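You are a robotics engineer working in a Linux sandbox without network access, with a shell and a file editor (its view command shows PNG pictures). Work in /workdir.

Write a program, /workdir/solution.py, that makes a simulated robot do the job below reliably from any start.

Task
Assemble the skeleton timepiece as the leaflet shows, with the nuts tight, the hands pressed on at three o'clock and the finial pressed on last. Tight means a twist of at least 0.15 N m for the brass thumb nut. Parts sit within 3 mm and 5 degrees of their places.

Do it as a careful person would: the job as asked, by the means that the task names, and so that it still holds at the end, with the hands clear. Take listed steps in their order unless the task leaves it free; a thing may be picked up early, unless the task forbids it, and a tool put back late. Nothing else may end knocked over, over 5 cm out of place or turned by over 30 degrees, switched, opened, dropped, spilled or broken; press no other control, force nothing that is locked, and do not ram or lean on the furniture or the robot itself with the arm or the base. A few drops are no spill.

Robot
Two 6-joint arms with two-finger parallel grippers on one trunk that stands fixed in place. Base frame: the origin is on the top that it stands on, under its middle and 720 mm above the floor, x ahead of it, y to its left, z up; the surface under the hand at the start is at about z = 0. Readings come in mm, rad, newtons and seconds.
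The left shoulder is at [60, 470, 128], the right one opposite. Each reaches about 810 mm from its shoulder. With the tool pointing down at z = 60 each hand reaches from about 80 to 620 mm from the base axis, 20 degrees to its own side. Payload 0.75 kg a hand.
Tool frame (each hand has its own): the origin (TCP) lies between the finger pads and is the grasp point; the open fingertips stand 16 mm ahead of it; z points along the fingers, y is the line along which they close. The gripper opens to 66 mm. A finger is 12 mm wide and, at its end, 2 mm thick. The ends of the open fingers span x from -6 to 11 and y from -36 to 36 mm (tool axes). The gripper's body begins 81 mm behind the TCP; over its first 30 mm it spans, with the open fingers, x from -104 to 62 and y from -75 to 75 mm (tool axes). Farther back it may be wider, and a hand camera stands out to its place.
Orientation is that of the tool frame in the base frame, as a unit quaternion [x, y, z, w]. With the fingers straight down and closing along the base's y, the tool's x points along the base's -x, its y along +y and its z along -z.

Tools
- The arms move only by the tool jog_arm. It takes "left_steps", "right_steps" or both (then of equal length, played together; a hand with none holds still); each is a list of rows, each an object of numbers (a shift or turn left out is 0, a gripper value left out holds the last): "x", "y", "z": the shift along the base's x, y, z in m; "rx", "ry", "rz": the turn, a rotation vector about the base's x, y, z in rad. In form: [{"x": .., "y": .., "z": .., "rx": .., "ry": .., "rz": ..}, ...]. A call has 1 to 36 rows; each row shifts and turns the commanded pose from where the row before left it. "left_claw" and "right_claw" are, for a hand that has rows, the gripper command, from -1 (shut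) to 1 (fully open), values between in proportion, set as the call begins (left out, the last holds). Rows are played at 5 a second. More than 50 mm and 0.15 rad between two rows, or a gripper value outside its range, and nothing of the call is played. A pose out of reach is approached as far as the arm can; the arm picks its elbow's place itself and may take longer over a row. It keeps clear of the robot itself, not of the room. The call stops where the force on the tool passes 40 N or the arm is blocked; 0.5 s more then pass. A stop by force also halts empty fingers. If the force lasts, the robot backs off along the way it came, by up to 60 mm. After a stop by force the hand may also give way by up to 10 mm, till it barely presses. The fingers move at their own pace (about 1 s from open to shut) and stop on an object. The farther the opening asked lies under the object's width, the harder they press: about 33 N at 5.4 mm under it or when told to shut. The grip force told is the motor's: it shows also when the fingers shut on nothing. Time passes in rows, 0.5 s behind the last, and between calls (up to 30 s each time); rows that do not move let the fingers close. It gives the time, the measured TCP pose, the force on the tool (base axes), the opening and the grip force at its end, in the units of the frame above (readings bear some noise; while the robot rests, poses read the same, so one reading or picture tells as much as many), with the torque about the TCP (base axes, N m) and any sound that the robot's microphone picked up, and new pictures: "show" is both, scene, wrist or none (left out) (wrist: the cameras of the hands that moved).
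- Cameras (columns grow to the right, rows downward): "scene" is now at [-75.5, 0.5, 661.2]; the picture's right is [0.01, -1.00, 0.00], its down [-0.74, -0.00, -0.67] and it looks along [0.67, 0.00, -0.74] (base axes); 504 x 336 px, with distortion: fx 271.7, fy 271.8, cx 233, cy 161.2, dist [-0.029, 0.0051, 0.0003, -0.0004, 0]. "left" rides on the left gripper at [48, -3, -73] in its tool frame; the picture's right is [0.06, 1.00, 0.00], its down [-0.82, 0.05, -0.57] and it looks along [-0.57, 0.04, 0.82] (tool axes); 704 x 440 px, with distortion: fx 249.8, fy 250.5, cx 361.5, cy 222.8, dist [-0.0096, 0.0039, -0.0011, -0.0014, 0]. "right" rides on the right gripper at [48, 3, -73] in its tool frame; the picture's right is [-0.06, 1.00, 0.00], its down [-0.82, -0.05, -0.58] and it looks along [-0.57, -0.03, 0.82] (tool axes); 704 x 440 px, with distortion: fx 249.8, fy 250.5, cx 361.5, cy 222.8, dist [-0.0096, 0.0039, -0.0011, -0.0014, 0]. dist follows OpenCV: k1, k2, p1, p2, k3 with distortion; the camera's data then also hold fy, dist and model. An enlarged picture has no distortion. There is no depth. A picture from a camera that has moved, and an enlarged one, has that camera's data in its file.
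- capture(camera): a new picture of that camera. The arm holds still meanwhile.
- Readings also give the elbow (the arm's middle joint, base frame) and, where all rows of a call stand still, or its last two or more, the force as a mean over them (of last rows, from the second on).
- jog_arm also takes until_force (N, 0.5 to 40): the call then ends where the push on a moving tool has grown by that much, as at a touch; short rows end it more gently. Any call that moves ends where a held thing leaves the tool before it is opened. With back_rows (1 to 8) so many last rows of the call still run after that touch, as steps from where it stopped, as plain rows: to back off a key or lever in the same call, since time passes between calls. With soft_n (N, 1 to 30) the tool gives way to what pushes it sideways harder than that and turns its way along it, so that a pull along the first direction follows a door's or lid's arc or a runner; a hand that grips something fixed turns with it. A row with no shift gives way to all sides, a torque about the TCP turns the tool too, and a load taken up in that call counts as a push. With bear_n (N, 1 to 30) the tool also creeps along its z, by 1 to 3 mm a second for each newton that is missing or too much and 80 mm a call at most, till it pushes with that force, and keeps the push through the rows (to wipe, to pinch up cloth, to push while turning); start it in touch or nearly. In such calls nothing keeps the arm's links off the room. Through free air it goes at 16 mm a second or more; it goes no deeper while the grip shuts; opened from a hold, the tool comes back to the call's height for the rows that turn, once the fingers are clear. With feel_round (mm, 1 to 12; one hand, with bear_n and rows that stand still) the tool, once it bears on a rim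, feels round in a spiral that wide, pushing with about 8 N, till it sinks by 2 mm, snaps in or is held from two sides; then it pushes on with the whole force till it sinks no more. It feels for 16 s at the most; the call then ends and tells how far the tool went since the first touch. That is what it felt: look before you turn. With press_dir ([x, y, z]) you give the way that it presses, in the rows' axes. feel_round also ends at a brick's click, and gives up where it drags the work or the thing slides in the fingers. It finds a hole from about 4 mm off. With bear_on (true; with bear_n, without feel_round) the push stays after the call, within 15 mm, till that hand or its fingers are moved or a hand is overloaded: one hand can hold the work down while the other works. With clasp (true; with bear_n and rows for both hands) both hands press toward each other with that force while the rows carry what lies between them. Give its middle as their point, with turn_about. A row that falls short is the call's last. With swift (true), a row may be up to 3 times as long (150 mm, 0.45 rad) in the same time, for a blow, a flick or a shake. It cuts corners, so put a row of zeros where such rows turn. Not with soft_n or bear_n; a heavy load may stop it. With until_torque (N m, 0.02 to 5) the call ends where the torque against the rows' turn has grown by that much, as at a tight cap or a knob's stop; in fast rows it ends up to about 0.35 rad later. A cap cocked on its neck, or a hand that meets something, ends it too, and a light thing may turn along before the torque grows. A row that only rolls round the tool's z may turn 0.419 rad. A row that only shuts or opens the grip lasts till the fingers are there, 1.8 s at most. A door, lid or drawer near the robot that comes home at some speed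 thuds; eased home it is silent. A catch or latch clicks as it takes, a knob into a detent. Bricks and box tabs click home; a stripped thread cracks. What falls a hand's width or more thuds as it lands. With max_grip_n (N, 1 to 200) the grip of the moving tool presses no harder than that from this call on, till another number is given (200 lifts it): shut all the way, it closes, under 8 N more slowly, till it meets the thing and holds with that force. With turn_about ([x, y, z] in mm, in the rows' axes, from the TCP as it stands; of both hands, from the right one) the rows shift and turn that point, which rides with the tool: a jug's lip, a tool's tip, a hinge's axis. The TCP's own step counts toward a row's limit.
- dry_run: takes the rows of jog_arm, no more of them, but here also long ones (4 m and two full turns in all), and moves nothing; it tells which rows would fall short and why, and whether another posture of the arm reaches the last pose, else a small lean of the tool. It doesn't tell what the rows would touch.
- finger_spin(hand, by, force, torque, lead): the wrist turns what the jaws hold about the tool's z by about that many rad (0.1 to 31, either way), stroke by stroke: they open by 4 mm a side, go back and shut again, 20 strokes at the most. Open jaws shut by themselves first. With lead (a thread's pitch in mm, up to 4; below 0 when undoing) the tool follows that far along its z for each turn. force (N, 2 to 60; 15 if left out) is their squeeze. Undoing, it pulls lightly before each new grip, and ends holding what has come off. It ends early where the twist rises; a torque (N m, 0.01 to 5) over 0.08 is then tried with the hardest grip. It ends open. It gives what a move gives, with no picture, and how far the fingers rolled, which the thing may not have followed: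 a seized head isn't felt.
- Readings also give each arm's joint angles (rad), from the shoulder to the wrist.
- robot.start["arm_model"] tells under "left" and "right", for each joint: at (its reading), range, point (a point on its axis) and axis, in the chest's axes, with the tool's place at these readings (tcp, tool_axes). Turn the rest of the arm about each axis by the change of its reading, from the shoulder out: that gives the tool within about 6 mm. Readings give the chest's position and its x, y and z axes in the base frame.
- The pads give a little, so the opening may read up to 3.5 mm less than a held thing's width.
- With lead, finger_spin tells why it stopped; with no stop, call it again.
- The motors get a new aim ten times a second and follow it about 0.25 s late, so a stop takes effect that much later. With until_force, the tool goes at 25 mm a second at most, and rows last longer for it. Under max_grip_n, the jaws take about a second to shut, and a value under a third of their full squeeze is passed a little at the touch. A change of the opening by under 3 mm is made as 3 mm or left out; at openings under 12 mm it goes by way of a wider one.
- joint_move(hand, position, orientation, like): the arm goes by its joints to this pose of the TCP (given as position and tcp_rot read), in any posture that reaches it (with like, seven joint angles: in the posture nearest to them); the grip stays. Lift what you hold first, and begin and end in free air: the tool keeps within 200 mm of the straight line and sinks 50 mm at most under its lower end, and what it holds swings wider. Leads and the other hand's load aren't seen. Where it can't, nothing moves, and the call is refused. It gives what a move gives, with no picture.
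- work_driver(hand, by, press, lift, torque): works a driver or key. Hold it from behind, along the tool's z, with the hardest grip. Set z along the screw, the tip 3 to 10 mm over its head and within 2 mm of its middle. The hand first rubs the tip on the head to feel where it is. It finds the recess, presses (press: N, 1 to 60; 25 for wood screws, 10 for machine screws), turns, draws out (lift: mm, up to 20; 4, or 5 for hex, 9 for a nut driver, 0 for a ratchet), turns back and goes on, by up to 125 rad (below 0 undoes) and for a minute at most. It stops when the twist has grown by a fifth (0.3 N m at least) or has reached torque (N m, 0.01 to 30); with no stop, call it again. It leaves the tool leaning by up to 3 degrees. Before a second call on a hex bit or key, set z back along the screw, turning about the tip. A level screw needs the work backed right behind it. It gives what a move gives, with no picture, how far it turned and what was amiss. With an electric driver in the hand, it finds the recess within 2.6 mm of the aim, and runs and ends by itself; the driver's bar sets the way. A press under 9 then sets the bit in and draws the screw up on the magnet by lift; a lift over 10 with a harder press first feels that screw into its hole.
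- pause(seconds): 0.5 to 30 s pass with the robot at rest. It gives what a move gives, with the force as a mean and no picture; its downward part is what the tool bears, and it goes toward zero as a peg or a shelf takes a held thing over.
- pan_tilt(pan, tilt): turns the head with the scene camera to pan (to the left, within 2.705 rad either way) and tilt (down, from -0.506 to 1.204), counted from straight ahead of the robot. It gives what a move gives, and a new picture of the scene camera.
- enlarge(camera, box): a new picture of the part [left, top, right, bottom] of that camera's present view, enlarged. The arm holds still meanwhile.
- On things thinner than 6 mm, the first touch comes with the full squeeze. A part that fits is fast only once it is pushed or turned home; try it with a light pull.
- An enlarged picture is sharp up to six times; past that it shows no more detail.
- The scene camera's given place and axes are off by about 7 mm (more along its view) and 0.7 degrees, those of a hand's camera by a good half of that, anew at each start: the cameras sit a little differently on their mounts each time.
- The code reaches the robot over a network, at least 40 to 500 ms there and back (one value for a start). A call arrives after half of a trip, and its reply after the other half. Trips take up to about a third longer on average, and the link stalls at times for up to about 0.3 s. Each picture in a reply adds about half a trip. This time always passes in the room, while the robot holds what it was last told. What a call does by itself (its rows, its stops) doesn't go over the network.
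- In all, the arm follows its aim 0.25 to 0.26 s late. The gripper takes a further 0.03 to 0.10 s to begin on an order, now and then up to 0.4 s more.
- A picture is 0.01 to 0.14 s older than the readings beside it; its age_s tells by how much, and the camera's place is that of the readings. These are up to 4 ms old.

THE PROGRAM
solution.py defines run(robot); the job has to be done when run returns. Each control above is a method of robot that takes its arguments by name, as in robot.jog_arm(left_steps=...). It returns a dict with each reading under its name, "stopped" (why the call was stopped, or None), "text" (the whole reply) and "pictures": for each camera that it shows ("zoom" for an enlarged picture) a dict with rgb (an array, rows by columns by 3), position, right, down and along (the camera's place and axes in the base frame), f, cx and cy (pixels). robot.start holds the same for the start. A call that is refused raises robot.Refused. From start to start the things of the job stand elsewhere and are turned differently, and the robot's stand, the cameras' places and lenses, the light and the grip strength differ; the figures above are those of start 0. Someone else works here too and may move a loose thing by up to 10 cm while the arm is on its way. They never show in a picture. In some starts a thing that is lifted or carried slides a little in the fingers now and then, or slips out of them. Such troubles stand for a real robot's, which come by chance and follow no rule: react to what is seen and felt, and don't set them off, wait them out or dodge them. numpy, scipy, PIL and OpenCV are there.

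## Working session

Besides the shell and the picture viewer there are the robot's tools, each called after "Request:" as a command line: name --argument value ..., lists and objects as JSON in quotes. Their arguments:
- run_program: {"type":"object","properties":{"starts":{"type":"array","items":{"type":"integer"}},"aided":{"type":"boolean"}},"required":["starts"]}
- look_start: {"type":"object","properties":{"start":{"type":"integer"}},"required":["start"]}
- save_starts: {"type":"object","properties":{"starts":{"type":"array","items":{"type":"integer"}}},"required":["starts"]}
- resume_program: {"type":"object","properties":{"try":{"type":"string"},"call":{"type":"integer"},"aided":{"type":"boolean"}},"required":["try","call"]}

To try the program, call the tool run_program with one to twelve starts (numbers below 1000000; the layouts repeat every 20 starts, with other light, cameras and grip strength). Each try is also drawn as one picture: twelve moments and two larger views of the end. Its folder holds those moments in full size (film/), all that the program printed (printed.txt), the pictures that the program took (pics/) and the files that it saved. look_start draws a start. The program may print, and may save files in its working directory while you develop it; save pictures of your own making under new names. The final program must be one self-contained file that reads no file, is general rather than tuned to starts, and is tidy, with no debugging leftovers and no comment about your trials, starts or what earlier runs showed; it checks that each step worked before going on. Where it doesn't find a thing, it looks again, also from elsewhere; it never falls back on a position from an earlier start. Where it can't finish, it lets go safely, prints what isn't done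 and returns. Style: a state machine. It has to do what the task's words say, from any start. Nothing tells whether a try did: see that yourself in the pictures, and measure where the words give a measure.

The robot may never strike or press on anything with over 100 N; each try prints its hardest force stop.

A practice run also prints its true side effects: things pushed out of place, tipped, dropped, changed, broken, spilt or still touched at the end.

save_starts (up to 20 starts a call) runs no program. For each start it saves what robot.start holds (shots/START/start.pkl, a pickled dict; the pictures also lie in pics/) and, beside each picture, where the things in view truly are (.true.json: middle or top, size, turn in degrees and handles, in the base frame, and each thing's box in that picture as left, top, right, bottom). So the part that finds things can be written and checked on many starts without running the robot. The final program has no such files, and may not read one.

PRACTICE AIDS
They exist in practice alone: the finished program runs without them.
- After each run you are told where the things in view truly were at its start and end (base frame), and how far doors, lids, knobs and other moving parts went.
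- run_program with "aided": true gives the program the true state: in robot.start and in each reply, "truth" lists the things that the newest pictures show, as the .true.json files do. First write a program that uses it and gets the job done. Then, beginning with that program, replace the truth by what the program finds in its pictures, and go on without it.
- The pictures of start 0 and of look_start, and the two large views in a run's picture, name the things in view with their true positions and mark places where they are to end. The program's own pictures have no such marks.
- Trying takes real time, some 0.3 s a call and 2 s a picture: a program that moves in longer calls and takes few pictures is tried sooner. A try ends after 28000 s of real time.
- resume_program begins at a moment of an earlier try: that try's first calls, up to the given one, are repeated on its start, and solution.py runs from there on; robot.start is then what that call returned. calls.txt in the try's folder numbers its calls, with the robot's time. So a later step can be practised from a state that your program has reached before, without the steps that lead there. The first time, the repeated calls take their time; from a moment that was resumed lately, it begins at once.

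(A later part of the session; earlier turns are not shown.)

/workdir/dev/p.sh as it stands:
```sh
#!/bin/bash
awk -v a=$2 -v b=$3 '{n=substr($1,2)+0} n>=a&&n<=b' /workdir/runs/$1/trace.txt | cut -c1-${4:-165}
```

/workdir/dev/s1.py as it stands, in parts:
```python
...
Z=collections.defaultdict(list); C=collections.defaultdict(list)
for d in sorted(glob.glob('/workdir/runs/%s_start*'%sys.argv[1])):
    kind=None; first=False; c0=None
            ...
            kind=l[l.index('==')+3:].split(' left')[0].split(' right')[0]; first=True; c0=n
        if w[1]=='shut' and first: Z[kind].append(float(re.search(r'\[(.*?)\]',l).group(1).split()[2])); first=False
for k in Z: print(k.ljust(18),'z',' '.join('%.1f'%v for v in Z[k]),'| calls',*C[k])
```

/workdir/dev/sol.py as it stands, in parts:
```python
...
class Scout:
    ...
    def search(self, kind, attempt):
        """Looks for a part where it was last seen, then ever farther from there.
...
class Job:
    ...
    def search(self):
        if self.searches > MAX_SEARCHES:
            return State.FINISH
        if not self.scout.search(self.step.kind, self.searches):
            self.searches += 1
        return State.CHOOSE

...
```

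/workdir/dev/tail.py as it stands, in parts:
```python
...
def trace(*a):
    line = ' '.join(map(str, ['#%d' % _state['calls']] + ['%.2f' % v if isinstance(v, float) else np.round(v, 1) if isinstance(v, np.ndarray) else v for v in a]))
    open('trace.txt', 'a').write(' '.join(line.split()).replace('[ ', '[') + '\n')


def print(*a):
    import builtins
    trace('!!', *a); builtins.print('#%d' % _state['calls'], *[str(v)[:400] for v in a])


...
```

```bash
cd /workdir; for s in 20 25 26 27 28; do echo == $s; awk '/== clock face/{f=1} f' runs/042_start$s/trace.txt | grep -E "==|check|sound|tamp|!!|push|stirred|blocked" | sed -E 's/\(\[[^]]*\], /(/' | cut -c1-125 | awk '!/push/ || ++k%2==0' | head -42; done
```

```text
== 20
#1176 == clock face right final cost 10.07 pitch -20 h 12.00 from [399.3 -381.1 16.7] 0 to [388.1 40.5 85. ] 0
#1176 !! aim lost [-0. -0.1 0.2 0. -0.1 0.1]
#1209 check 0.92 [0.1 0.9 -0.2] [0.1 0.2 -0.4] [(-90.0, 0)]
#1210 == hour hand right relay cost 4.84 pitch 10 h 9.00 from [499. -159.5 15. ] 0 to [290. -10. 10.] 0
#1232 == hour hand left final cost 6.70 pitch -10 h 9.00 from [290. -10. 15.] 0 to [388.1 40.5 99. ] 0
#1258 check 0.88 [-0.4 0.1 8. ] [-0.6 -0.4 -0. ] [(-90.0, 2)]
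#1261 check 0.86 [-0.1 -0.1 0.2] [-0.3 -0.3 -0.2] [(-90.0, 2)]
#1263 push 1 sunk 1.06 load 5.99 [-5.8 5.6 3.6] [(-90.0, 3)]
#1264 sound ['heard: snap'] {'heard': 'snap'}
#1268 check 0.82 [-0.1 0.2 -2.7] [0. -0. 15.4] [(-90.0, 0)]
#1269 == minute hand right relay cost 3.97 pitch 0 h 6.33 from [425.7 -288.9 15. ] 0 to [280. 0. 10.] 0
#1290 == minute hand left final cost 6.21 pitch 0 h 6.33 from [280. 0. 15.] 0 to [388.1 40.5 109. ] 0
#1315 check 0.61 [-0.3 -0.4 2.4] [-0.1 0.4 0.2] []
#1316 push 0 sunk 1.11 load -1.42 [6.7 -8.4 1.8] []
#1318 push 2 sunk 2.85 load 5.67 [1.8 -4.6 7.1] []
#1319 sound ['heard: snap'] {'heard': 'snap'}
#1323 check 0.75 [-0.2 -0.4 -1.5] [0.2 0.3 0.5] []
#1324 == finial right final cost 5.63 pitch 20 h 8.00 from [506.9 -344.5 16.5] 0 to [388.1 40.5 119. ] 0
#1345 blocked; bias [1.6 1.9 -2.6]
#1356 sound ['heard: snap'] {'heard': 'snap'}
#1363 check 0.82 [1.8 -0.5 -2.3] [0.3 0.5 -0. ] []
#1369 !! not done: the brass thumb nut is fast, but sits badly, the hour hand is fast, but sits badly
#1369 !! calls 1369 robot time 1813.90 wall 6028 cpu 195
== 25
#1126 == clock face right final cost 3.19 pitch 20 h 7.33 from [397.9 -331.3 16.7] 0 to [396.3 34. 85. ] 0
#1170 check 0.77 [0.5 -0.9 -0.2] [-0.2 -0.1 0.5] [(-88.0, 0)]
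#1171 == hour hand right final cost 8.31 pitch 20 h 9.00 from [331.4 -199.5 15. ] 0 to [396.3 34. 99. ] 0
#1196 check 0.70 [-1.9 1. 16.1] [0.4 0.9 0. ] [(-89.0, 4)]
#1199 check 0.74 [-2. 1. 8.] [0.4 1. 0.3] [(-89.0, 2)]
#1206 push 1 sunk -0.01 load -0.57 [12.5 17.6 5.9] [(-89.0, 2)]
#1208 sound ['heard: snap'] {'heard': 'snap'}
#1208 push 3 sunk 3.77 load 6.93 [13.7 20.8 14.4] [(-89.0, 1)]
#1212 check 0.81 [-3.2 1.6 -4.5] [-0.4 -0.3 -15.6] [(-89.0, 0)]
#1213 == minute hand right relay cost 3.88 pitch 0 h 6.33 from [451.4 -224.7 15. ] 0 to [290. 0. 10.] 0
#1235 == minute hand left final cost 6.60 pitch -10 h 9.00 from [290. 0. 15.] 0 to [396.3 34. 109. ] 0
#1275 check 0.75 [1.7 -1.2 9.1] [0.4 -0.2 -0.2] []
#1278 check 0.76 [1.7 -1.2 9.9] [-0.4 -0.3 0. ] []
#1286 check 0.59 [-2.8 -0.6 -6.2] [-0. 0.2 5.9] []
#1289 check 0.53 [-1.2 -0.3 -3.4] [-0.4 -0.2 -1.9] []
#1292 check 0.54 [-1.2 0.1 -2.2] [-0.3 0.1 -1.4] []
#1295 check 0.53 [-1.3 -0.2 -2.6] [-0.3 0.1 0.4] []
#1296 push 1 sunk 5.35 load 12.05 [-1.6 5.7 10.4] []
#1298 check 0.57 [-1.3 -0. -2.2] [-0.3 0.2 0.5] []
#1301 check 0.64 [-0.8 0.6 4. ] [-0.4 0.1 -1.5] []
#1304 check 0.64 [-0.7 0.7 3.9] [0. -0.1 -0.3] []
#1307 check 0.81 [-0.6 0.6 -2. ] [-0.7 0.4 0.3] []
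#1310 check 0.78 [-0.9 0.4 -5.5] [-0.7 0.3 0.3] []
#1314 check 0.87 [-0.8 0.3 -0.9] [-0.8 0.6 4.4] []
#1331 check 0.85 [-1.2 0.4 0.5] [1. 0.6 -0.3] []
#1332 push 0 sunk 1.28 load -2.87 [-3.9 5.1 -4.8] []
#1334 push 2 sunk 1.66 load 4.74 [4. -3.9 6.4] []
#1335 sound ['heard: snap'] {'heard': 'snap'}
#1339 check 0.90 [-1.4 0.8 -2.1] [0.7 0.6 0.1] []
#1340 == finial right final cost 5.59 pitch 20 h 8.00 from [514.2 -375.9 16.5] 0 to [396.3 34. 119. ] 0
#1361 blocked; bias [1.6 2. -2.5]
#1374 push 0 sunk 0.15 load -2.12 [5.4 7.3 0.6] []
#1376 push 2 sunk 1.48 load 3.78 [0.4 1.8 4.3] []
#1378 stirred sunk 3.31 load 8.35 [7.7 11.5 12.5] []
#1379 push 4 sunk 6.93 load 9.68 [5.1 8.3 12.6] []
#1380 stirred sunk 7.23 load 11.51 [7.8 12.8 16. ] []
#1384 !! stopped jog_arm stopped in row 2 (right hand): the held thing left the tool; the commanded pose is now the measured 
#1388 check 0.79 [1.5 -0.5 0.1] [-0.3 0.4 -0.1] []
#1402 tamp 20.00 [1.2 -0.4 13.7] []
#1404 stirred sunk 0.90 load 5.85 [5. 7.7 8.6] []
#1405 push 1 sunk 1.57 load 6.14 [-6.6 -11. 2.3] []
#1406 stirred sunk 1.77 load 7.58 [-2. -1. 7.] []
== 26
#1057 == clock face right final cost 3.22 pitch 20 h 7.33 from [410.7 -376.4 18.7] 11 to [390.3 38.4 85. ] 0
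#1092 check 0.81 [0.2 1.1 -1.8] [-0. 0.5 0.5] [(-89.0, 0)]
#1129 == hour hand right relay cost 6.07 pitch 10 h 9.00 from [494.5 -163.1 15. ] 0 to [290. -10. 10.] 0
#1151 == hour hand left final cost 7.24 pitch -10 h 9.00 from [290. -10. 15.] 0 to [390.3 38.4 99. ] 0
#1183 check 0.76 [-0.3 0.6 8.4] [0.1 -0.1 -0.4] [(-90.0, 0)]
#1186 check 0.76 [-0.1 0.5 1.5] [-0.2 -0.2 0.9] [(-89.0, 1)]
#1188 push 1 sunk 0.30 load 10.13 [-2.7 5.2 8.4] [(-89.0, 1)]
#1189 sound ['heard: snap'] {'heard': 'snap'}
#1193 check 0.79 [-0.1 0.1 0.1] [-0.1 -0.2 0.2] [(-89.0, 0)]
#1194 == minute hand right final cost 50.50 pitch -20 h 9.75 from [512.2 -400.5 5. ] 0 to [390.3 38.4 109. ] 0
#1227 check 0.82 [0.1 0.3 9.9] [-0. 0. 0.1] [(-90.0, 1)]
#1230 check 0.85 [-0.2 0.3 2.9] [0.1 -0.1 -0. ] [(-90.0, 1)]
#1231 push 0 sunk 3.01 load -3.45 [10.1 16.3 2.3] [(-90.0, 2)]
#1233 push 2 sunk 3.83 load 5.67 [14.1 18. 12.5] [(-92.0, 2)]
#1236 check 0.89 [-0.5 0.5 -0.7] [0.3 0.4 -1.6] [(-92.0, 2)]
#1239 check 0.89 [-0.4 0.5 -0.8] [0.4 0.4 -0.3] [(-90.0, 2)]
#1240 push 4 sunk 9.44 load 8.23 [3.8 3.4 9.7] [(-90.0, 3)]
#1242 check 0.88 [-0.5 0.5 -0.8] [0.7 0.7 0.5] [(-90.0, 3)]
#1246 check 0.89 [-0.3 -0.2 -0.4] [-0.2 0.1 -0.6] [(-90.0, 0)]
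#1263 tamp 20.00 [-0.3 -0.7 10.5] [(-90.0, 0)]
#1265 push 1 sunk 0.90 load 9.83 [0.6 1.1 10.2] [(-90.0, 6)]
#1266 sound ['heard: snap'] {'heard': 'snap'}
#1272 check 0.85 [2.1 0.2 -1.6] [-0. 0.8 -0.3] [(-90.0, 0)]
#1273 == finial right final cost 5.58 pitch 20 h 8.00 from [476.3 -323.1 16.5] 0 to [390.3 38.4 119. ] 0
#1294 blocked; bias [1.7 2.3 -2.7]
#1309 push 0 sunk 0.46 load 7.75 [-4.5 -6.4 5.4] [(122.0, 1)]
#1310 stirred sunk 0.47 load 6.22 [-5.4 -6.9 3.6] [(122.0, 0)]
#1311 sound ['heard: snap'] {'heard': 'snap'}
#1315 check 0.84 [1.8 0.5 -2.4] [0. 0.7 -0. ] []
#1321 !! calls 1321 robot time 1913.50 wall 6153 cpu 221
== 27
#1174 == clock face right final cost 5.65 pitch 20 h 7.33 from [393.9 -236.9 17.9] 7 to [393.8 40.7 85. ] 0
#1216 check 0.85 [0.1 -0.6 0.7] [-0.2 0.5 0. ] [(-86.0, 0)]
#1225 == hour hand right relay cost 4.75 pitch 10 h 9.00 from [501.3 -178.4 15. ] 0 to [290. -10. 10.] 0
#1246 == hour hand left final cost 7.25 pitch 0 h 9.00 from [290. -10. 15.] 0 to [394.6 41.4 99. ] 0
#1274 check 0.79 [-0.9 0.7 9.1] [0.1 -0.1 -0.2] [(-87.0, 2)]
#1277 check 0.82 [-1. 0.4 2.8] [0. 0.2 0.5] [(-86.0, 2)]
#1279 push 1 sunk 1.48 load 1.83 [5.9 -7.1 4.6] [(-86.0, 2)]
#1280 sound ['heard: snap'] {'heard': 'snap'}
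#1284 check 0.77 [-0.7 0.7 -0.7] [0.3 -0.5 -0.5] [(-86.0, 0)]
#1292 == minute hand right final cost 8.01 pitch -20 h 9.00 from [425.8 -222.8 15. ] 0 to [393.7 41. 109. ] 0
#1305 !! time limit
#1305 !! calls 1305 robot time 2003.30 wall 6613 cpu 169
== 28
#1445 == clock face right relay cost 1.85 pitch 10 h 7.33 from [418.9 -248.5 17.7] 7 to [280. 0. 10.] 0
#1465 == clock face left final cost 2.09 pitch -10 h 7.33 from [280. 0. 16.7] 0 to [393.3 38.9 85. ] 0
#1496 check 0.89 [-0.2 0.6 0.8] [-0.3 0.3 0.6] [(-88.0, 0)]
#1504 == hour hand right relay cost 4.70 pitch 0 h 9.00 from [336. -195.5 15. ] 0 to [290. -10. 10.] 0
#1522 == hour hand left final cost 8.35 pitch 0 h 9.00 from [290. -10. 15.] 0 to [395.1 38. 99. ] 0
#1550 !! time limit
#1550 !! calls 1550 robot time 2096.50 wall 6602 cpu 226
```

```bash
cd /workdir; grep -h -E "hunch|missing" runs/042_start*/trace.txt | cut -c1-150; dev/p.sh 042_start23 166 200 130 | grep -v reach; echo; grep -c blocked runs/042_start*/trace.txt; for s in 23 25 26 27 28; do awk '/== bridge/{f=1} /== brass thumb/{f=0} f' runs/042_start$s/trace.txt | grep -E "offset|stir|blocked" | sed -E 's/offset //; s/tilt //; s/ \[[^]]*\]$//' | tr '\n' ';' | cut -c1-1500; echo; echo; done
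```

```text
#128 hunch mainspring barrel [541.3 378.9 28.3] 18.52 0.73 0.71 [([544.0, 378.0, 29.0], -170.0, 19)]
#128 missing [] 18
#128 hunch clock face [414.3 -378.1 19. ] 12.23 0.78 0.79 [([412.0, -378.0, 18.0], 155.0, 13)]
#128 missing [] 18
#131 hunch mainspring barrel [471.2 400.6 31.4] 19.58 0.68 0.53 [([472.0, 402.0, 29.0], 45.0, 20)]
#133 hunch brass pillar [301.5 420.1 7.4] 89.59 0.72 0.79 [([302.0, 422.0, 8.0], -178.0, 90)]
#147 hunch mainspring barrel [470.7 400.1 31.7] 19.47 0.71 0.67 [([472.0, 402.0, 29.0], 45.0, 20)]
#147 missing [] 18
#131 hunch clock face [410.7 -376.4 18.7] 11.10 0.80 0.80 [([415.0, -375.0, 18.0], 98.0, 11)]
#146 missing ['hour hand'] 17
#127 hunch clock face [393.9 -236.9 17.9] 7.32 0.80 0.74 [([391.0, -239.0, 18.0], -69.0, 7)]
#129 hunch minute hand [425.8 -222.8 15. ] 0.04 0.90 0.67 [([428.0, -217.0, 15.0], -31.0, 0)]
#129 missing [] 18
#245 hunch fourth wheel [381.8 155.2 27.2] 56.57 0.78 0.67 [([382.0, 153.0, 27.0], 72.0, 57)]
#132 hunch brass pillar [225.9 429.6 4.1] 90.98 0.69 0.76 [([223.0, 423.0, 8.0], 4.0, 90)]
#135 hunch clock face [418.9 -248.5 17.7] 6.99 0.74 0.75 [([421.0, -248.0, 18.0], -1.0, 7)]
#148 missing ['minute hand'] 17
#129 hunch clock face [373.3 -311.8 18.7] 14.95 0.81 0.79 [([375.0, -313.0, 20.0], -1.0, 15)]
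#129 missing [] 18
#130 hunch mainspring barrel [389.7 256.7 33. ] 2.30 0.72 0.57 [([393.0, 257.0, 33.0], -133.0, 2)]
#132 hunch mainspring barrel [389.6 257.1 33. ] 2.35 0.79 0.57 [([393.0, 257.0, 33.0], -133.0, 2)]
#134 hunch brass pillar [245.9 365.1 7.8] 89.61 0.77 0.79 [([248.0, 365.0, 8.0], -172.0, 90)]
#137 hunch escape wheel [553.4 -155.5 9. ] 90.92 0.54 0.33 []
#139 missing [] 18
#163 hunch mainspring barrel [387.6 256.3 33. ] 2.38 0.74 0.48 [([391.0, 256.0, 33.0], -159.0, 2)]
#167 hunch mainspring barrel [387.9 256.1 33. ] 2.40 0.74 0.50 [([391.0, 256.0, 33.0], -159.0, 2)]
#177 hunch mainspring barrel [388. 256.6 33. ] 2.37 0.81 0.52 [([391.0, 256.0, 33.0], -159.0, 2)]
#167 shut 10.10 11.50 [-0.1 0.7 -0.7] [-4. 1.9 0. ]
#168 !! stopped jog_arm stopped in row 6 (left hand): the held thing left the tool; the commanded pose is now the measured one
#168 !! step 2, pick: stopped in row 6 (left hand): the held thing left the tool; the commanded pose is now the measured one
#176 == center wheel left final cost 0.66 pitch 10 h 27.67 from [363.5 333.4 32. ] 0 to [401.8 38.6 36. ] 0
#179 find 0.80 [363. 332.6 9.5] [-0.5 -0.9 -0.6] 0.61
#181 find 0.84 [363.1 332.6 9.5] [0.1 0. 0.1] 0.62
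#187 shut 10.10 11.50 [0.3 -1.1 -1.9] [-0.2 -0.7 -0.5]
#188 !! stopped jog_arm stopped in row 6 (left hand): the held thing left the tool; the commanded pose is now the measured one
#188 !! step 2, pick: stopped in row 6 (left hand): the held thing left the tool; the commanded pose is now the measured one
#196 == center wheel left final cost 0.66 pitch 10 h 27.67 from [363.2 333.9 32. ] 0 to [401.8 38.6 36. ] 0
#199 find 0.84 [364.4 333.4 9.1] [1. -0.5 -0.9] 0.39

runs/042_start20/trace.txt:4
runs/042_start23/trace.txt:4
runs/042_start25/trace.txt:6
runs/042_start26/trace.txt:5
runs/042_start27/trace.txt:3
runs/042_start28/trace.txt:3
runs/042_start29/trace.txt:1
runs/042_start31/trace.txt:0
#499 [-0.1 -0.2 21.9] [0.1 0.3 0.2];#501 [0.1 -0.5 7.1] [0.2 0.4 -0. ];#503 [1. 0. 11.7] [-0.1 -0.3 -0.5];#505 [0.5 -0. 7.9] [-0. -0. -0.5];#507 [0. 0.9 -10.7] [1.7 1.6 -0.7];#509 [-1.2 0.4 1.6] [0.6 0.7 -0. ];#511 [0.1 -0.3 5.6] [0.3 0. -0.2];#513 [-1.1 0.9 -9.6] [1.4 0.8 -0.3];#515 [-0. 0.1 -36.5] [0.4 -0.3 -0.5];#517 [0.1 -0.2 -36.7] [0.3 -0.3 -0.5];#520 [0.2 -0.2 -36.7] [0.3 -0.1 -0.5];#523 [0.4 -0.4 -36.8] [0.3 -0.2 -0.5];#526 [0.5 0.1 -36.7] [0.5 -0.4 -0.5];#547 [0.1 -3.4 -39.5] [0. 2.2 -0.1];#549 [0. -1.8 -41.6] [2. 0.3 -0.4];#551 [0.1 -2. -41.6] [1.9 0.1 -0.4];#554 [0.1 -3.4 -41.7] [1.8 -0.1 -0.4];#557 [0.1 -2.6 -46.7] [-0.1 0.3 -0.3];


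#608 [-1.1 -4.6 22.6] [0.1 0.1 -0.5];#610 [0.8 -0. 7.5] [0.1 0.1 -0.1];#612 [-0.8 -0.2 7.8] [0.5 0.8 -0.3];#614 [-0.6 -0.8 10. ] [0.3 0.5 -0.3];#616 [-0.1 -0.2 13. ] [0.2 0.1 -0.1];#618 [0.7 -0.8 6.5] [0.7 0.7 -0. ];#620 [0.5 -0.4 9. ] [0.6 0.5 -0.2];#622 [-0.3 -0.2 -7. ] [6.3 2. -0.4];#624 [-0.8 0.1 5.7] [0.1 -0.1 -0. ];#626 [-0.9 0.2 5. ] [0. -0.1 -0. ];#628 [-0.9 0.1 5.1] [0.1 -0. -0.1];#630 [0.6 -0.3 5.3] [0.1 -0.6 -0. ];#632 [-1.1 1. -11.7] [1.1 0.8 -0.1];#634 [0.4 -0.3 -44.3] [-0.2 -0.1 -0.1];


#544 [-3.4 -6.9 15.1] [-0.1 0.8 -0.7];#546 [2.6 2. 7.7] [0. 0.1 0.1];#548 [0.4 -0.2 8.1] [-0.4 0.9 -0. ];#550 [-0.7 -1. -4. ] [0.3 2.2 -0. ];#552 [-1.5 1.3 -1.3] [10.1 -0.3 -0.5];#554 [-1.6 1.9 -1.2] [10.2 -0. -0.3];#556 [-1.4 1.3 4. ] [9.7 -0.1 -0.2];#558 [-2.1 -0.9 2.8] [4. 0.5 -0.5];#560 [-2.2 -1. 6.6] [1.3 -0.1 -0.6];#562 [-0.7 -0.9 6.4] [1.4 -0.1 -0. ];#564 [-1.1 -1.1 -3.3] [0.2 1. -0. ];#564 stir;#566 [-0.7 -1.1 -8.2] [0.6 1.3 0.1];#568 [-0.2 -1.2 -38.8] [-0.2 0.2 -0.2];#570 [-0.2 -1.2 -38.7] [-0.1 0.1 -0.2];#573 [0.6 -2.2 -46. ] [-0.2 0.2 -0. ];


#495 [-4.6 -3.1 19.7] [-0.1 0.1 -0.7];#497 [2.5 2.6 6.7] [0.1 0.3 -0.1];#499 [0.7 0.9 10.4] [-0.6 0.7 0.4];#501 [0.7 -0.3 6.4] [-0.9 0.7 -0.1];#503 [-0.1 0.3 7.2] [-0.6 1. 0.3];#505 [-0.1 0.7 -6.7] [0.5 1.8 0.1];#507 [-0.9 -0.6 5. ] [0.2 -0.2 -0.2];#509 [-0.2 -0.1 4.7] [0.4 -0.5 0.1];#511 [-0.7 -0.5 -7.9] [1.3 -0. -0.1];#513 [-0.4 -0.8 -39. ] [2.2 -0.1 -0. ];#515 [-0.6 -0.6 -43.8] [0.5 0.4 -0.1];


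#534 [-3.1 -2.5 18.6] [0.6 0.6 -1. ];#536 [1.5 0.3 9.7] [0.3 0.3 0.3];#538 [1.3 0.5 8.1] [0.2 0.6 -0.2];#540 [0. -0.4 12.1] [-0.3 0.8 0.4];#542 [-1. 0.4 7.9] [0.4 1.5 0.4];#544 [1.3 -0.3 12.6] [0. 0.9 0.2];#546 [1. -1.3 8.8] [-0.1 1. 0.2];#548 [-0. 0.2 9.1] [0.2 1.3 0. ];#550 [-0.9 0.2 -9.6] [1.8 2.5 -0.1];#552 [-0.6 0.6 2.1] [0.3 0.2 -0. ];#554 [0.9 -1. 2. ] [-0.3 -0.4 -0. ];#556 [-0.7 1.4 1. ] [0.1 0. -0. ];#558 [-0.6 0.3 9.1] [-0.2 -0.2 -0.1];#560 [-0.6 0.1 -4.4] [0.4 0. -0.1];#562 [-0.6 0.2 -44.6] [-0.4 -0.3 0. ];
```

```bash
cd /workdir; cat > dev/s2.py <<'E'
"""s2.py RUNNO...: z after each tap (first offset below 1.5 after one above), and what followed"""
import re,sys,glob,collections
R=collections.defaultdict(list)
for no in sys.argv[1:]:
  for d in sorted(glob.glob('/workdir/runs/%s_start*'%no)):
    try: L=open(d+'/trace.txt').read().splitlines()
    except: continue
    kind=None; seq=[]
    for l in L+['#0 == end left']:
        w=l.split()
        if w[1]=='==':
            if seq: R[kind].append(' '.join(seq))
            kind=l[l.index('==')+3:].split(' left')[0].split(' right')[0]; seq=[]
        if w[1]=='offset':
            z=float(re.search(r'\[(.*?)\]',l).group(1).split()[2])
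            if z<1.5 and len(seq)<9: seq.append('%.0f'%z if z<-12 else '%.1f'%z)
        if w[1] in('stir','blocked;') and len(seq)<9: seq.append(w[1][0].upper())
for k in R: print(k,'|',' | '.join(R[k]))
E
python dev/s2.py 042 040 | cut -c1-900
```

```text
mainspring barrel | -8.1 -40 | -7.1 -36 -38 | -10.1 -40 | -10.0 -39 | -9.3 -40 | -8.2 -39 | -11.5 -40 | -5.7 -36 -39 | -6.3 -40 | -5.6 -39 | 0.3 S -11.1 -39 | -9.5 -40 | -1.3 S -1.3 B -7.7 -39 | -6.4 -40 | -6.6 -39 | -8.7 -42
center wheel | -6.3 -90 | -6.0 -90 | 0.3 S 0.3 B 0.0 S -0.1 B -11.7 | -8.1 -88 | -7.4 -89 | -9.1 -86 -88 | 0.9 1.4 0.3 S 0.3 B -7.3 -90 | -2.6 S -11.1 -86 -89 | -8.8 -89 | 0.2 S -9.0 -89 | -10.8 -90 | -10.0 -89 | -4.1 -83 -87 -89 | -7.5 -90 | 1.1 -9.2 -89
third wheel | -7.4 -38 | -7.1 -38 | -10.3 -38 | 1.4 S 1.3 B -9.1 -39 | -11.3 -38 | -5.7 -38 | -7.5 -36 -39 | -5.7 -38 | -5.9 -38 -38 -38 | 1.2 S 1.0 B 0.5 S 0.5 B -7.2 | -5.9 -38 | -9.3 -39 | -5.7 -39 | -8.2 -37 | -1.2 -8.6 -38
fourth wheel | -3.6 -36 -38 | -9.6 -38 | -12 -38 | 0.1 S -13 -38 | -7.7 -40 | -13 -40 | -7.6 -35 -39 | -5.4 -39 | -4.6 -35 -38 | S -10.1 -36 -38 | -6.5 -35 -38 | -7.4 -36 -38 | -10.5 -39 | -8.4 -38 | -10.6 -39
escape wheel | -4.2 -35 -36 -39 | -9.4 -40 | -8.4 -38 | 0.9 S -14 -38 | -7.6 -38 | -5.5 -37 | -3.8 -38 | -5.7 -36 -39 | 1.0 -6.0 -39 | -13 -40 | -8.1 -38 | -6.9 -37 -38 | -8.3 -39 | -13 -39 | -11.1 -39
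pallet anchor | -10.2 -34 -41 | -6.1 -30 -35 -40 | -7.6 -31 -39 | -8.1 -33 -40 | -11.2 -32 -40 | -4.7 -28 -40 | -7.3 -30 -40 | 0.8 S -9.1 -30 -38 | -7.8 -34 -40 | -11.8 -36 -40 | -9.0 -34 -39 | -3.1 S -13 -26 -40 | -6.9 -31 -36 -40 | -6.2 -29 -36 -39
bell stem | -8.9 -61 | 0.2 -6.2 -63 | -5.2 -62 | -9.7 -60 | -9.5 -63 | -3.6 -58 -60 | 1.3 -6.1 -61 | -8.6 -61 | -8.2 -60 -62 | 1.2 -7.5 -61 | -4.3 -58 -61 | -0.2 S -10.3 -60 | -9.8 -61 | -7.8 -63
brass pillar | -7.4 -61 | -9.0 -62 | -9.0 -62 | -7.3 -62 | -9.5 -62 | -9.1 -51 -51 -65 | -7.7 -62 | -7.6 -61 | -8.4 -60 | -7.7 -58 -58 -62 | -7.6 -61 | -7.9 -63 | -7.9 -68 | -8.7 -61 | -7.7 -62 | -8.9 -63 | -8.1 -62 | -8.8 -62 | -8.1 -62 | S -10.1 -62 | -9.6 -61 | -8.4 -62 | -7.8 -63 | -6.4 -60 | -9.5 -62 | -8.1 -64
steel bell | 1.0 -10.3 -14 | -7.9 -13 | -0.1 S | -8.5 -13 | 0.2 -5.5 -12.0 | -8.6 -9.9 | -7.6 -10.4 | -7.4 -11.0 | -8.2 -11.3 | -7.5 -9.0 -11.5 | -4.4 -12.0 | -10.8 -13 -13 -10.0 | -6.1 -10.4 -11.1 | -4.3 -11.5
bridge bar | -1.9 S -8.2 -4.2 -39 -39 -47 | -10.7 -9.6 -36 -37 -37 -37 -37 -40 -42 | -7.0 -11.7 -44 | -4.0 -1.3 -1.2 -3.3 S -8.2 -39 -39 -46 | -6.7 -7.9 -39 -44 | -9.6 1.0 -4.4 -45 | -4.0 -1.2 -0.9 -1.1 -0.7 -0.6 -0.4 -0.6 S | -5.3 -6.8 -39 -40 -44 | -3.2 S -9.5 -1.9 S -9.6 -40 -40 -47 | -4.1 -5.6 -39 -39 -39 -39 -39 -39 -39 | -2.1 -4.3 -5.1 -10.8 | -2.0 0.7 S -4.0 -1.4 -1.5 -0.4 -2.6 -2.6 | -8.9 -5.7 -44 | -8.9 -5.8 -44
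brass thumb nut | -0.4 B -4.6 | B -5.3 | 0.6 B -4.5 | 0.8 B -0.1 S -5.0 | B 0.2 S -5.4 | 1.2 B 0.6 S -4.6 | -0.7 B 1.0 0.6 -4.6 | 1.2 B -5.3 | -0.2 B -5.8 | B -5.5 | B -5.1 | 0.5 B -4.8 | 0.8 B 0.3 S -4.8 | B -5.4 | 0.8 B 0.1 S -5.3 | 0.4 B 0.1 S -5.0 | B 0.4 S -4.9 | 0.4 -0.9 B 0.5 0.3 S -4.8 | 0.5 B -4.8 | 1.3 B -5.3 | -0.0 0.2 B -0.0 -4.9 | 0.1 B -5.1 | B -0.2 S -5.4 | -0.2 B -4.9 | B -0.1 S -5.2 | 0.4 B -5.2 | 0.1 B -4.9 | B 0.4 S -5.2 | 0.8 -0.5 B -4.9 | -0.1 B -4.8 | B -5.1
clock face | -12.0 -29 -36 | -3.0 S -8.5 -27 -34 -36 | -6.2 -28 -34 -37 | -2.7 S -7.8 -26 -32 -34 -38 | -12.0 -28 -32 -32 -32 -32 -32 | -10.4 -30 -36 | -14 -30 -37
hour hand | -0.3 -9.4 -20 -27 | -3.1 S -8.4 -18 -24 -27 | -3.5 -11.5 -19 -23 -28 | -8.1 -19 -26 | 0.4 -11.5 -18 -25 | 1.4 -1.4 S | -9.9 -16 -25
minute hand | -8.4 -15 | -7.8 -9.4 -17 | -1.9 S -4.4 -5.0 -5.2 -5.7 -15 -16 -19 | 1.3 0.7 -6.4 -7.0 -14 -18 -18 -21 | -7.1 -9.0 -14 -15
finial | -2.6 B -0.6 S -6.2 -6.2 | -2.2 B -2.6 -4.8 | -2.5 B -0.5 -5.4 -5.4 -12 -13 | -2.7 B 0.6 -5.3 -5.3 | -0.4 B -4.9 -4.4
```

```bash
cd /workdir && wc -l src/* && cat src/l_fasten.py
```

```text
   103 src/a_geometry.py
   165 src/b_shapes.py
   197 src/c_picture.py
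   163 src/d_parts.py
   259 src/e_search.py
   351 src/f_arm.py
    84 src/g_plate.py
   124 src/h_scene.py
   153 src/i_grasp.py
   203 src/j_scout.py
   359 src/k_handle.py
   100 src/l_fasten.py
   214 src/z_job.py
  2475 total
# ------------------------------------------------------- screwing, pressing

THREAD_PITCH, TIGHT = 1.0, 0.25


def plan_strokes(arms, scene, part, seat):
    """The move with the longest strokes on a nut, and the spins of one stroke (clockwise)."""
    best = (-NEVER,)
    for arm, pitch in product(arms, rad([0, 10, 20, 30, 40])):
        hold = Hold(NUT, NUT.bands[0], pitch, 10)
        poses = seat @ SPINS @ hold.T
        able = (pose_costs(arm, scene, poses, hold.opening, 40, part) < 12) & (arm.leeway(poses) > 0.17)
        able &= np.abs(arm.joints(poses)[:, 5]) < 2.6
        for first in np.flatnonzero(able):
            spins = (first - np.arange(len(SPINS))) % len(SPINS)
            spins = spins[:able[spins].argmin()]
            best = max(best, (len(spins) - 9 * pitch, arm, hold, SPINS[spins]), key=lambda plan: plan[0])
    if best[0] < 0:
        raise Mishap("found no way to turn it")
    _, arm, hold, spins = best
    trace('strokes', arm.side, np.degrees(hold.pitch), len(spins))  #dev
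    return Move(0, arm, part, hold, np.eye(4), spins[0] @ hold.T, seat), spins


class Screwing(Handling):
    """Runs a nut that stands on its stud down, stroke by stroke, and tightens it."""

    def __init__(self, scout, part, step):
        seat = scout.scene.plate.T @ step.seat
        part.T = raised(seat, np.clip(part.T[2, 3] - seat[2, 3], 0, 7))
        move, self.spins = plan_strokes(scout.arms, scout.scene, part, seat)
        super().__init__(scout, move)
        self.on_post, self.idle = True, 0.1
        self.track(step)

    def twist(self):
        """The torque in the wrist's last joint, with its friction (N m, clockwise)."""
        return -self.arm.torque @ self.arm.tool()[:3, 2]

    def stroke(self, height, brisk):
        """Joint angles along a stroke, with the nut's foot at this height."""
        poses = pose([*self.part.T[:2, 3], height], self.goal[:3, :3]) @ self.spins @ self.hold.T
        path = self.arm.joints(poses)
        return list(path[(len(path) - 1) % 2::2] if brisk and self.hold.pitch == 0 else path)

    def wring(self):
        """Twists a little at a time; tells whether the nut withstands enough."""
        arm = self.arm
        start, twists = arm.tool(), [0]
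        while np.linalg.norm(rotvec(arm.tool(arm.due) @ inv(start))) < 0.35:
            if arm.opening < self.hold.least + 1.5:
                raise Mishap("the fingers slipped on the nut")
            twists.append((self.twist() - self.idle) / np.cos(self.hold.pitch))
            trace('  wring', twists[-1], 'turned', np.degrees(rotvec(arm.tool() @ inv(start))), arm.force, arm.opening, _tr('brass thumb nut', self.goal[:3, 3]))  #dev
            if np.mean(twists[-2:]) > TIGHT:
                return True
            T = moved(arm.tool(arm.due), np.r_[-EZ * (0.03 if twists[-1] < TIGHT - 0.08 else 0.012), 0, 0, 0], self.part.middle)
            if arm.leeway(T) < 0.02:
                break
            arm.follow([arm.joints(T)] * 2, touching=True)
        return False

    def take_hold(self, firmly):
        self.grip = self.planned_grip
        self.home_in(0, 1.1 if firmly else 2)
        self.shut(26 if firmly else 8)

    def turn_back(self, height):
        """Opens the fingers and takes them back to where a stroke begins; that shows the wrist's friction, too."""
        arm = self.arm
        with suppress(Mishap):
            arm.set_fingers(self.hold.opening)
        self.holding = False
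        back = self.stroke(max(height, self.goal[2, 3]), True)[::-1]
        arm.follow(back[np.abs(np.array(back)[:, 5] - arm.q[5]).argmin():], swift=True)
        self.idle += 0.3 * (np.clip(-self.twist(), 0.05, 0.2) - self.idle)

    def tighten(self):
        """Strokes are brisk and light while the nut is well above its seat, then slow and firm till it resists."""
        arm, seat, gap = self.arm, self.goal[2, 3], np.inf
        lead = THREAD_PITCH * (len(self.spins) - 1) / len(SPINS)
        self.reach_for()
        for count in range(int(13 / lead)):
            if not self.find_part(3):
                raise Mishap("the nut is not seen on its stud")
            height = self.part.T[2, 3]
            gap = min(height - seat, gap - lead + 0.25)
            brisk, perhaps_tight = gap - lead > 1.2, count == 0 and gap < 1.3
            self.take_hold(not brisk)
            if brisk:
                arm.follow(self.stroke(height - 2, True), touching=True, swift=True)
            elif not perhaps_tight:
                arm.follow(self.stroke(height - 2, False), touching=True, until_torque=0.1)
            trace('stroke', height - seat, brisk, 'twist', self.twist(), arm.force, 'miss', apply(arm.tool(), PAD) - apply(arm.tool(arm.due), PAD), arm.opening, _tr('brass thumb nut', self.goal[:3, 3]))  #dev
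            if not brisk and (perhaps_tight or arm.stopped or self.twist() > self.idle + 0.1) and self.wring():
                self.tight = True
                return
            self.turn_back(height - lead)
        raise Mishap("it did not get tight")
```

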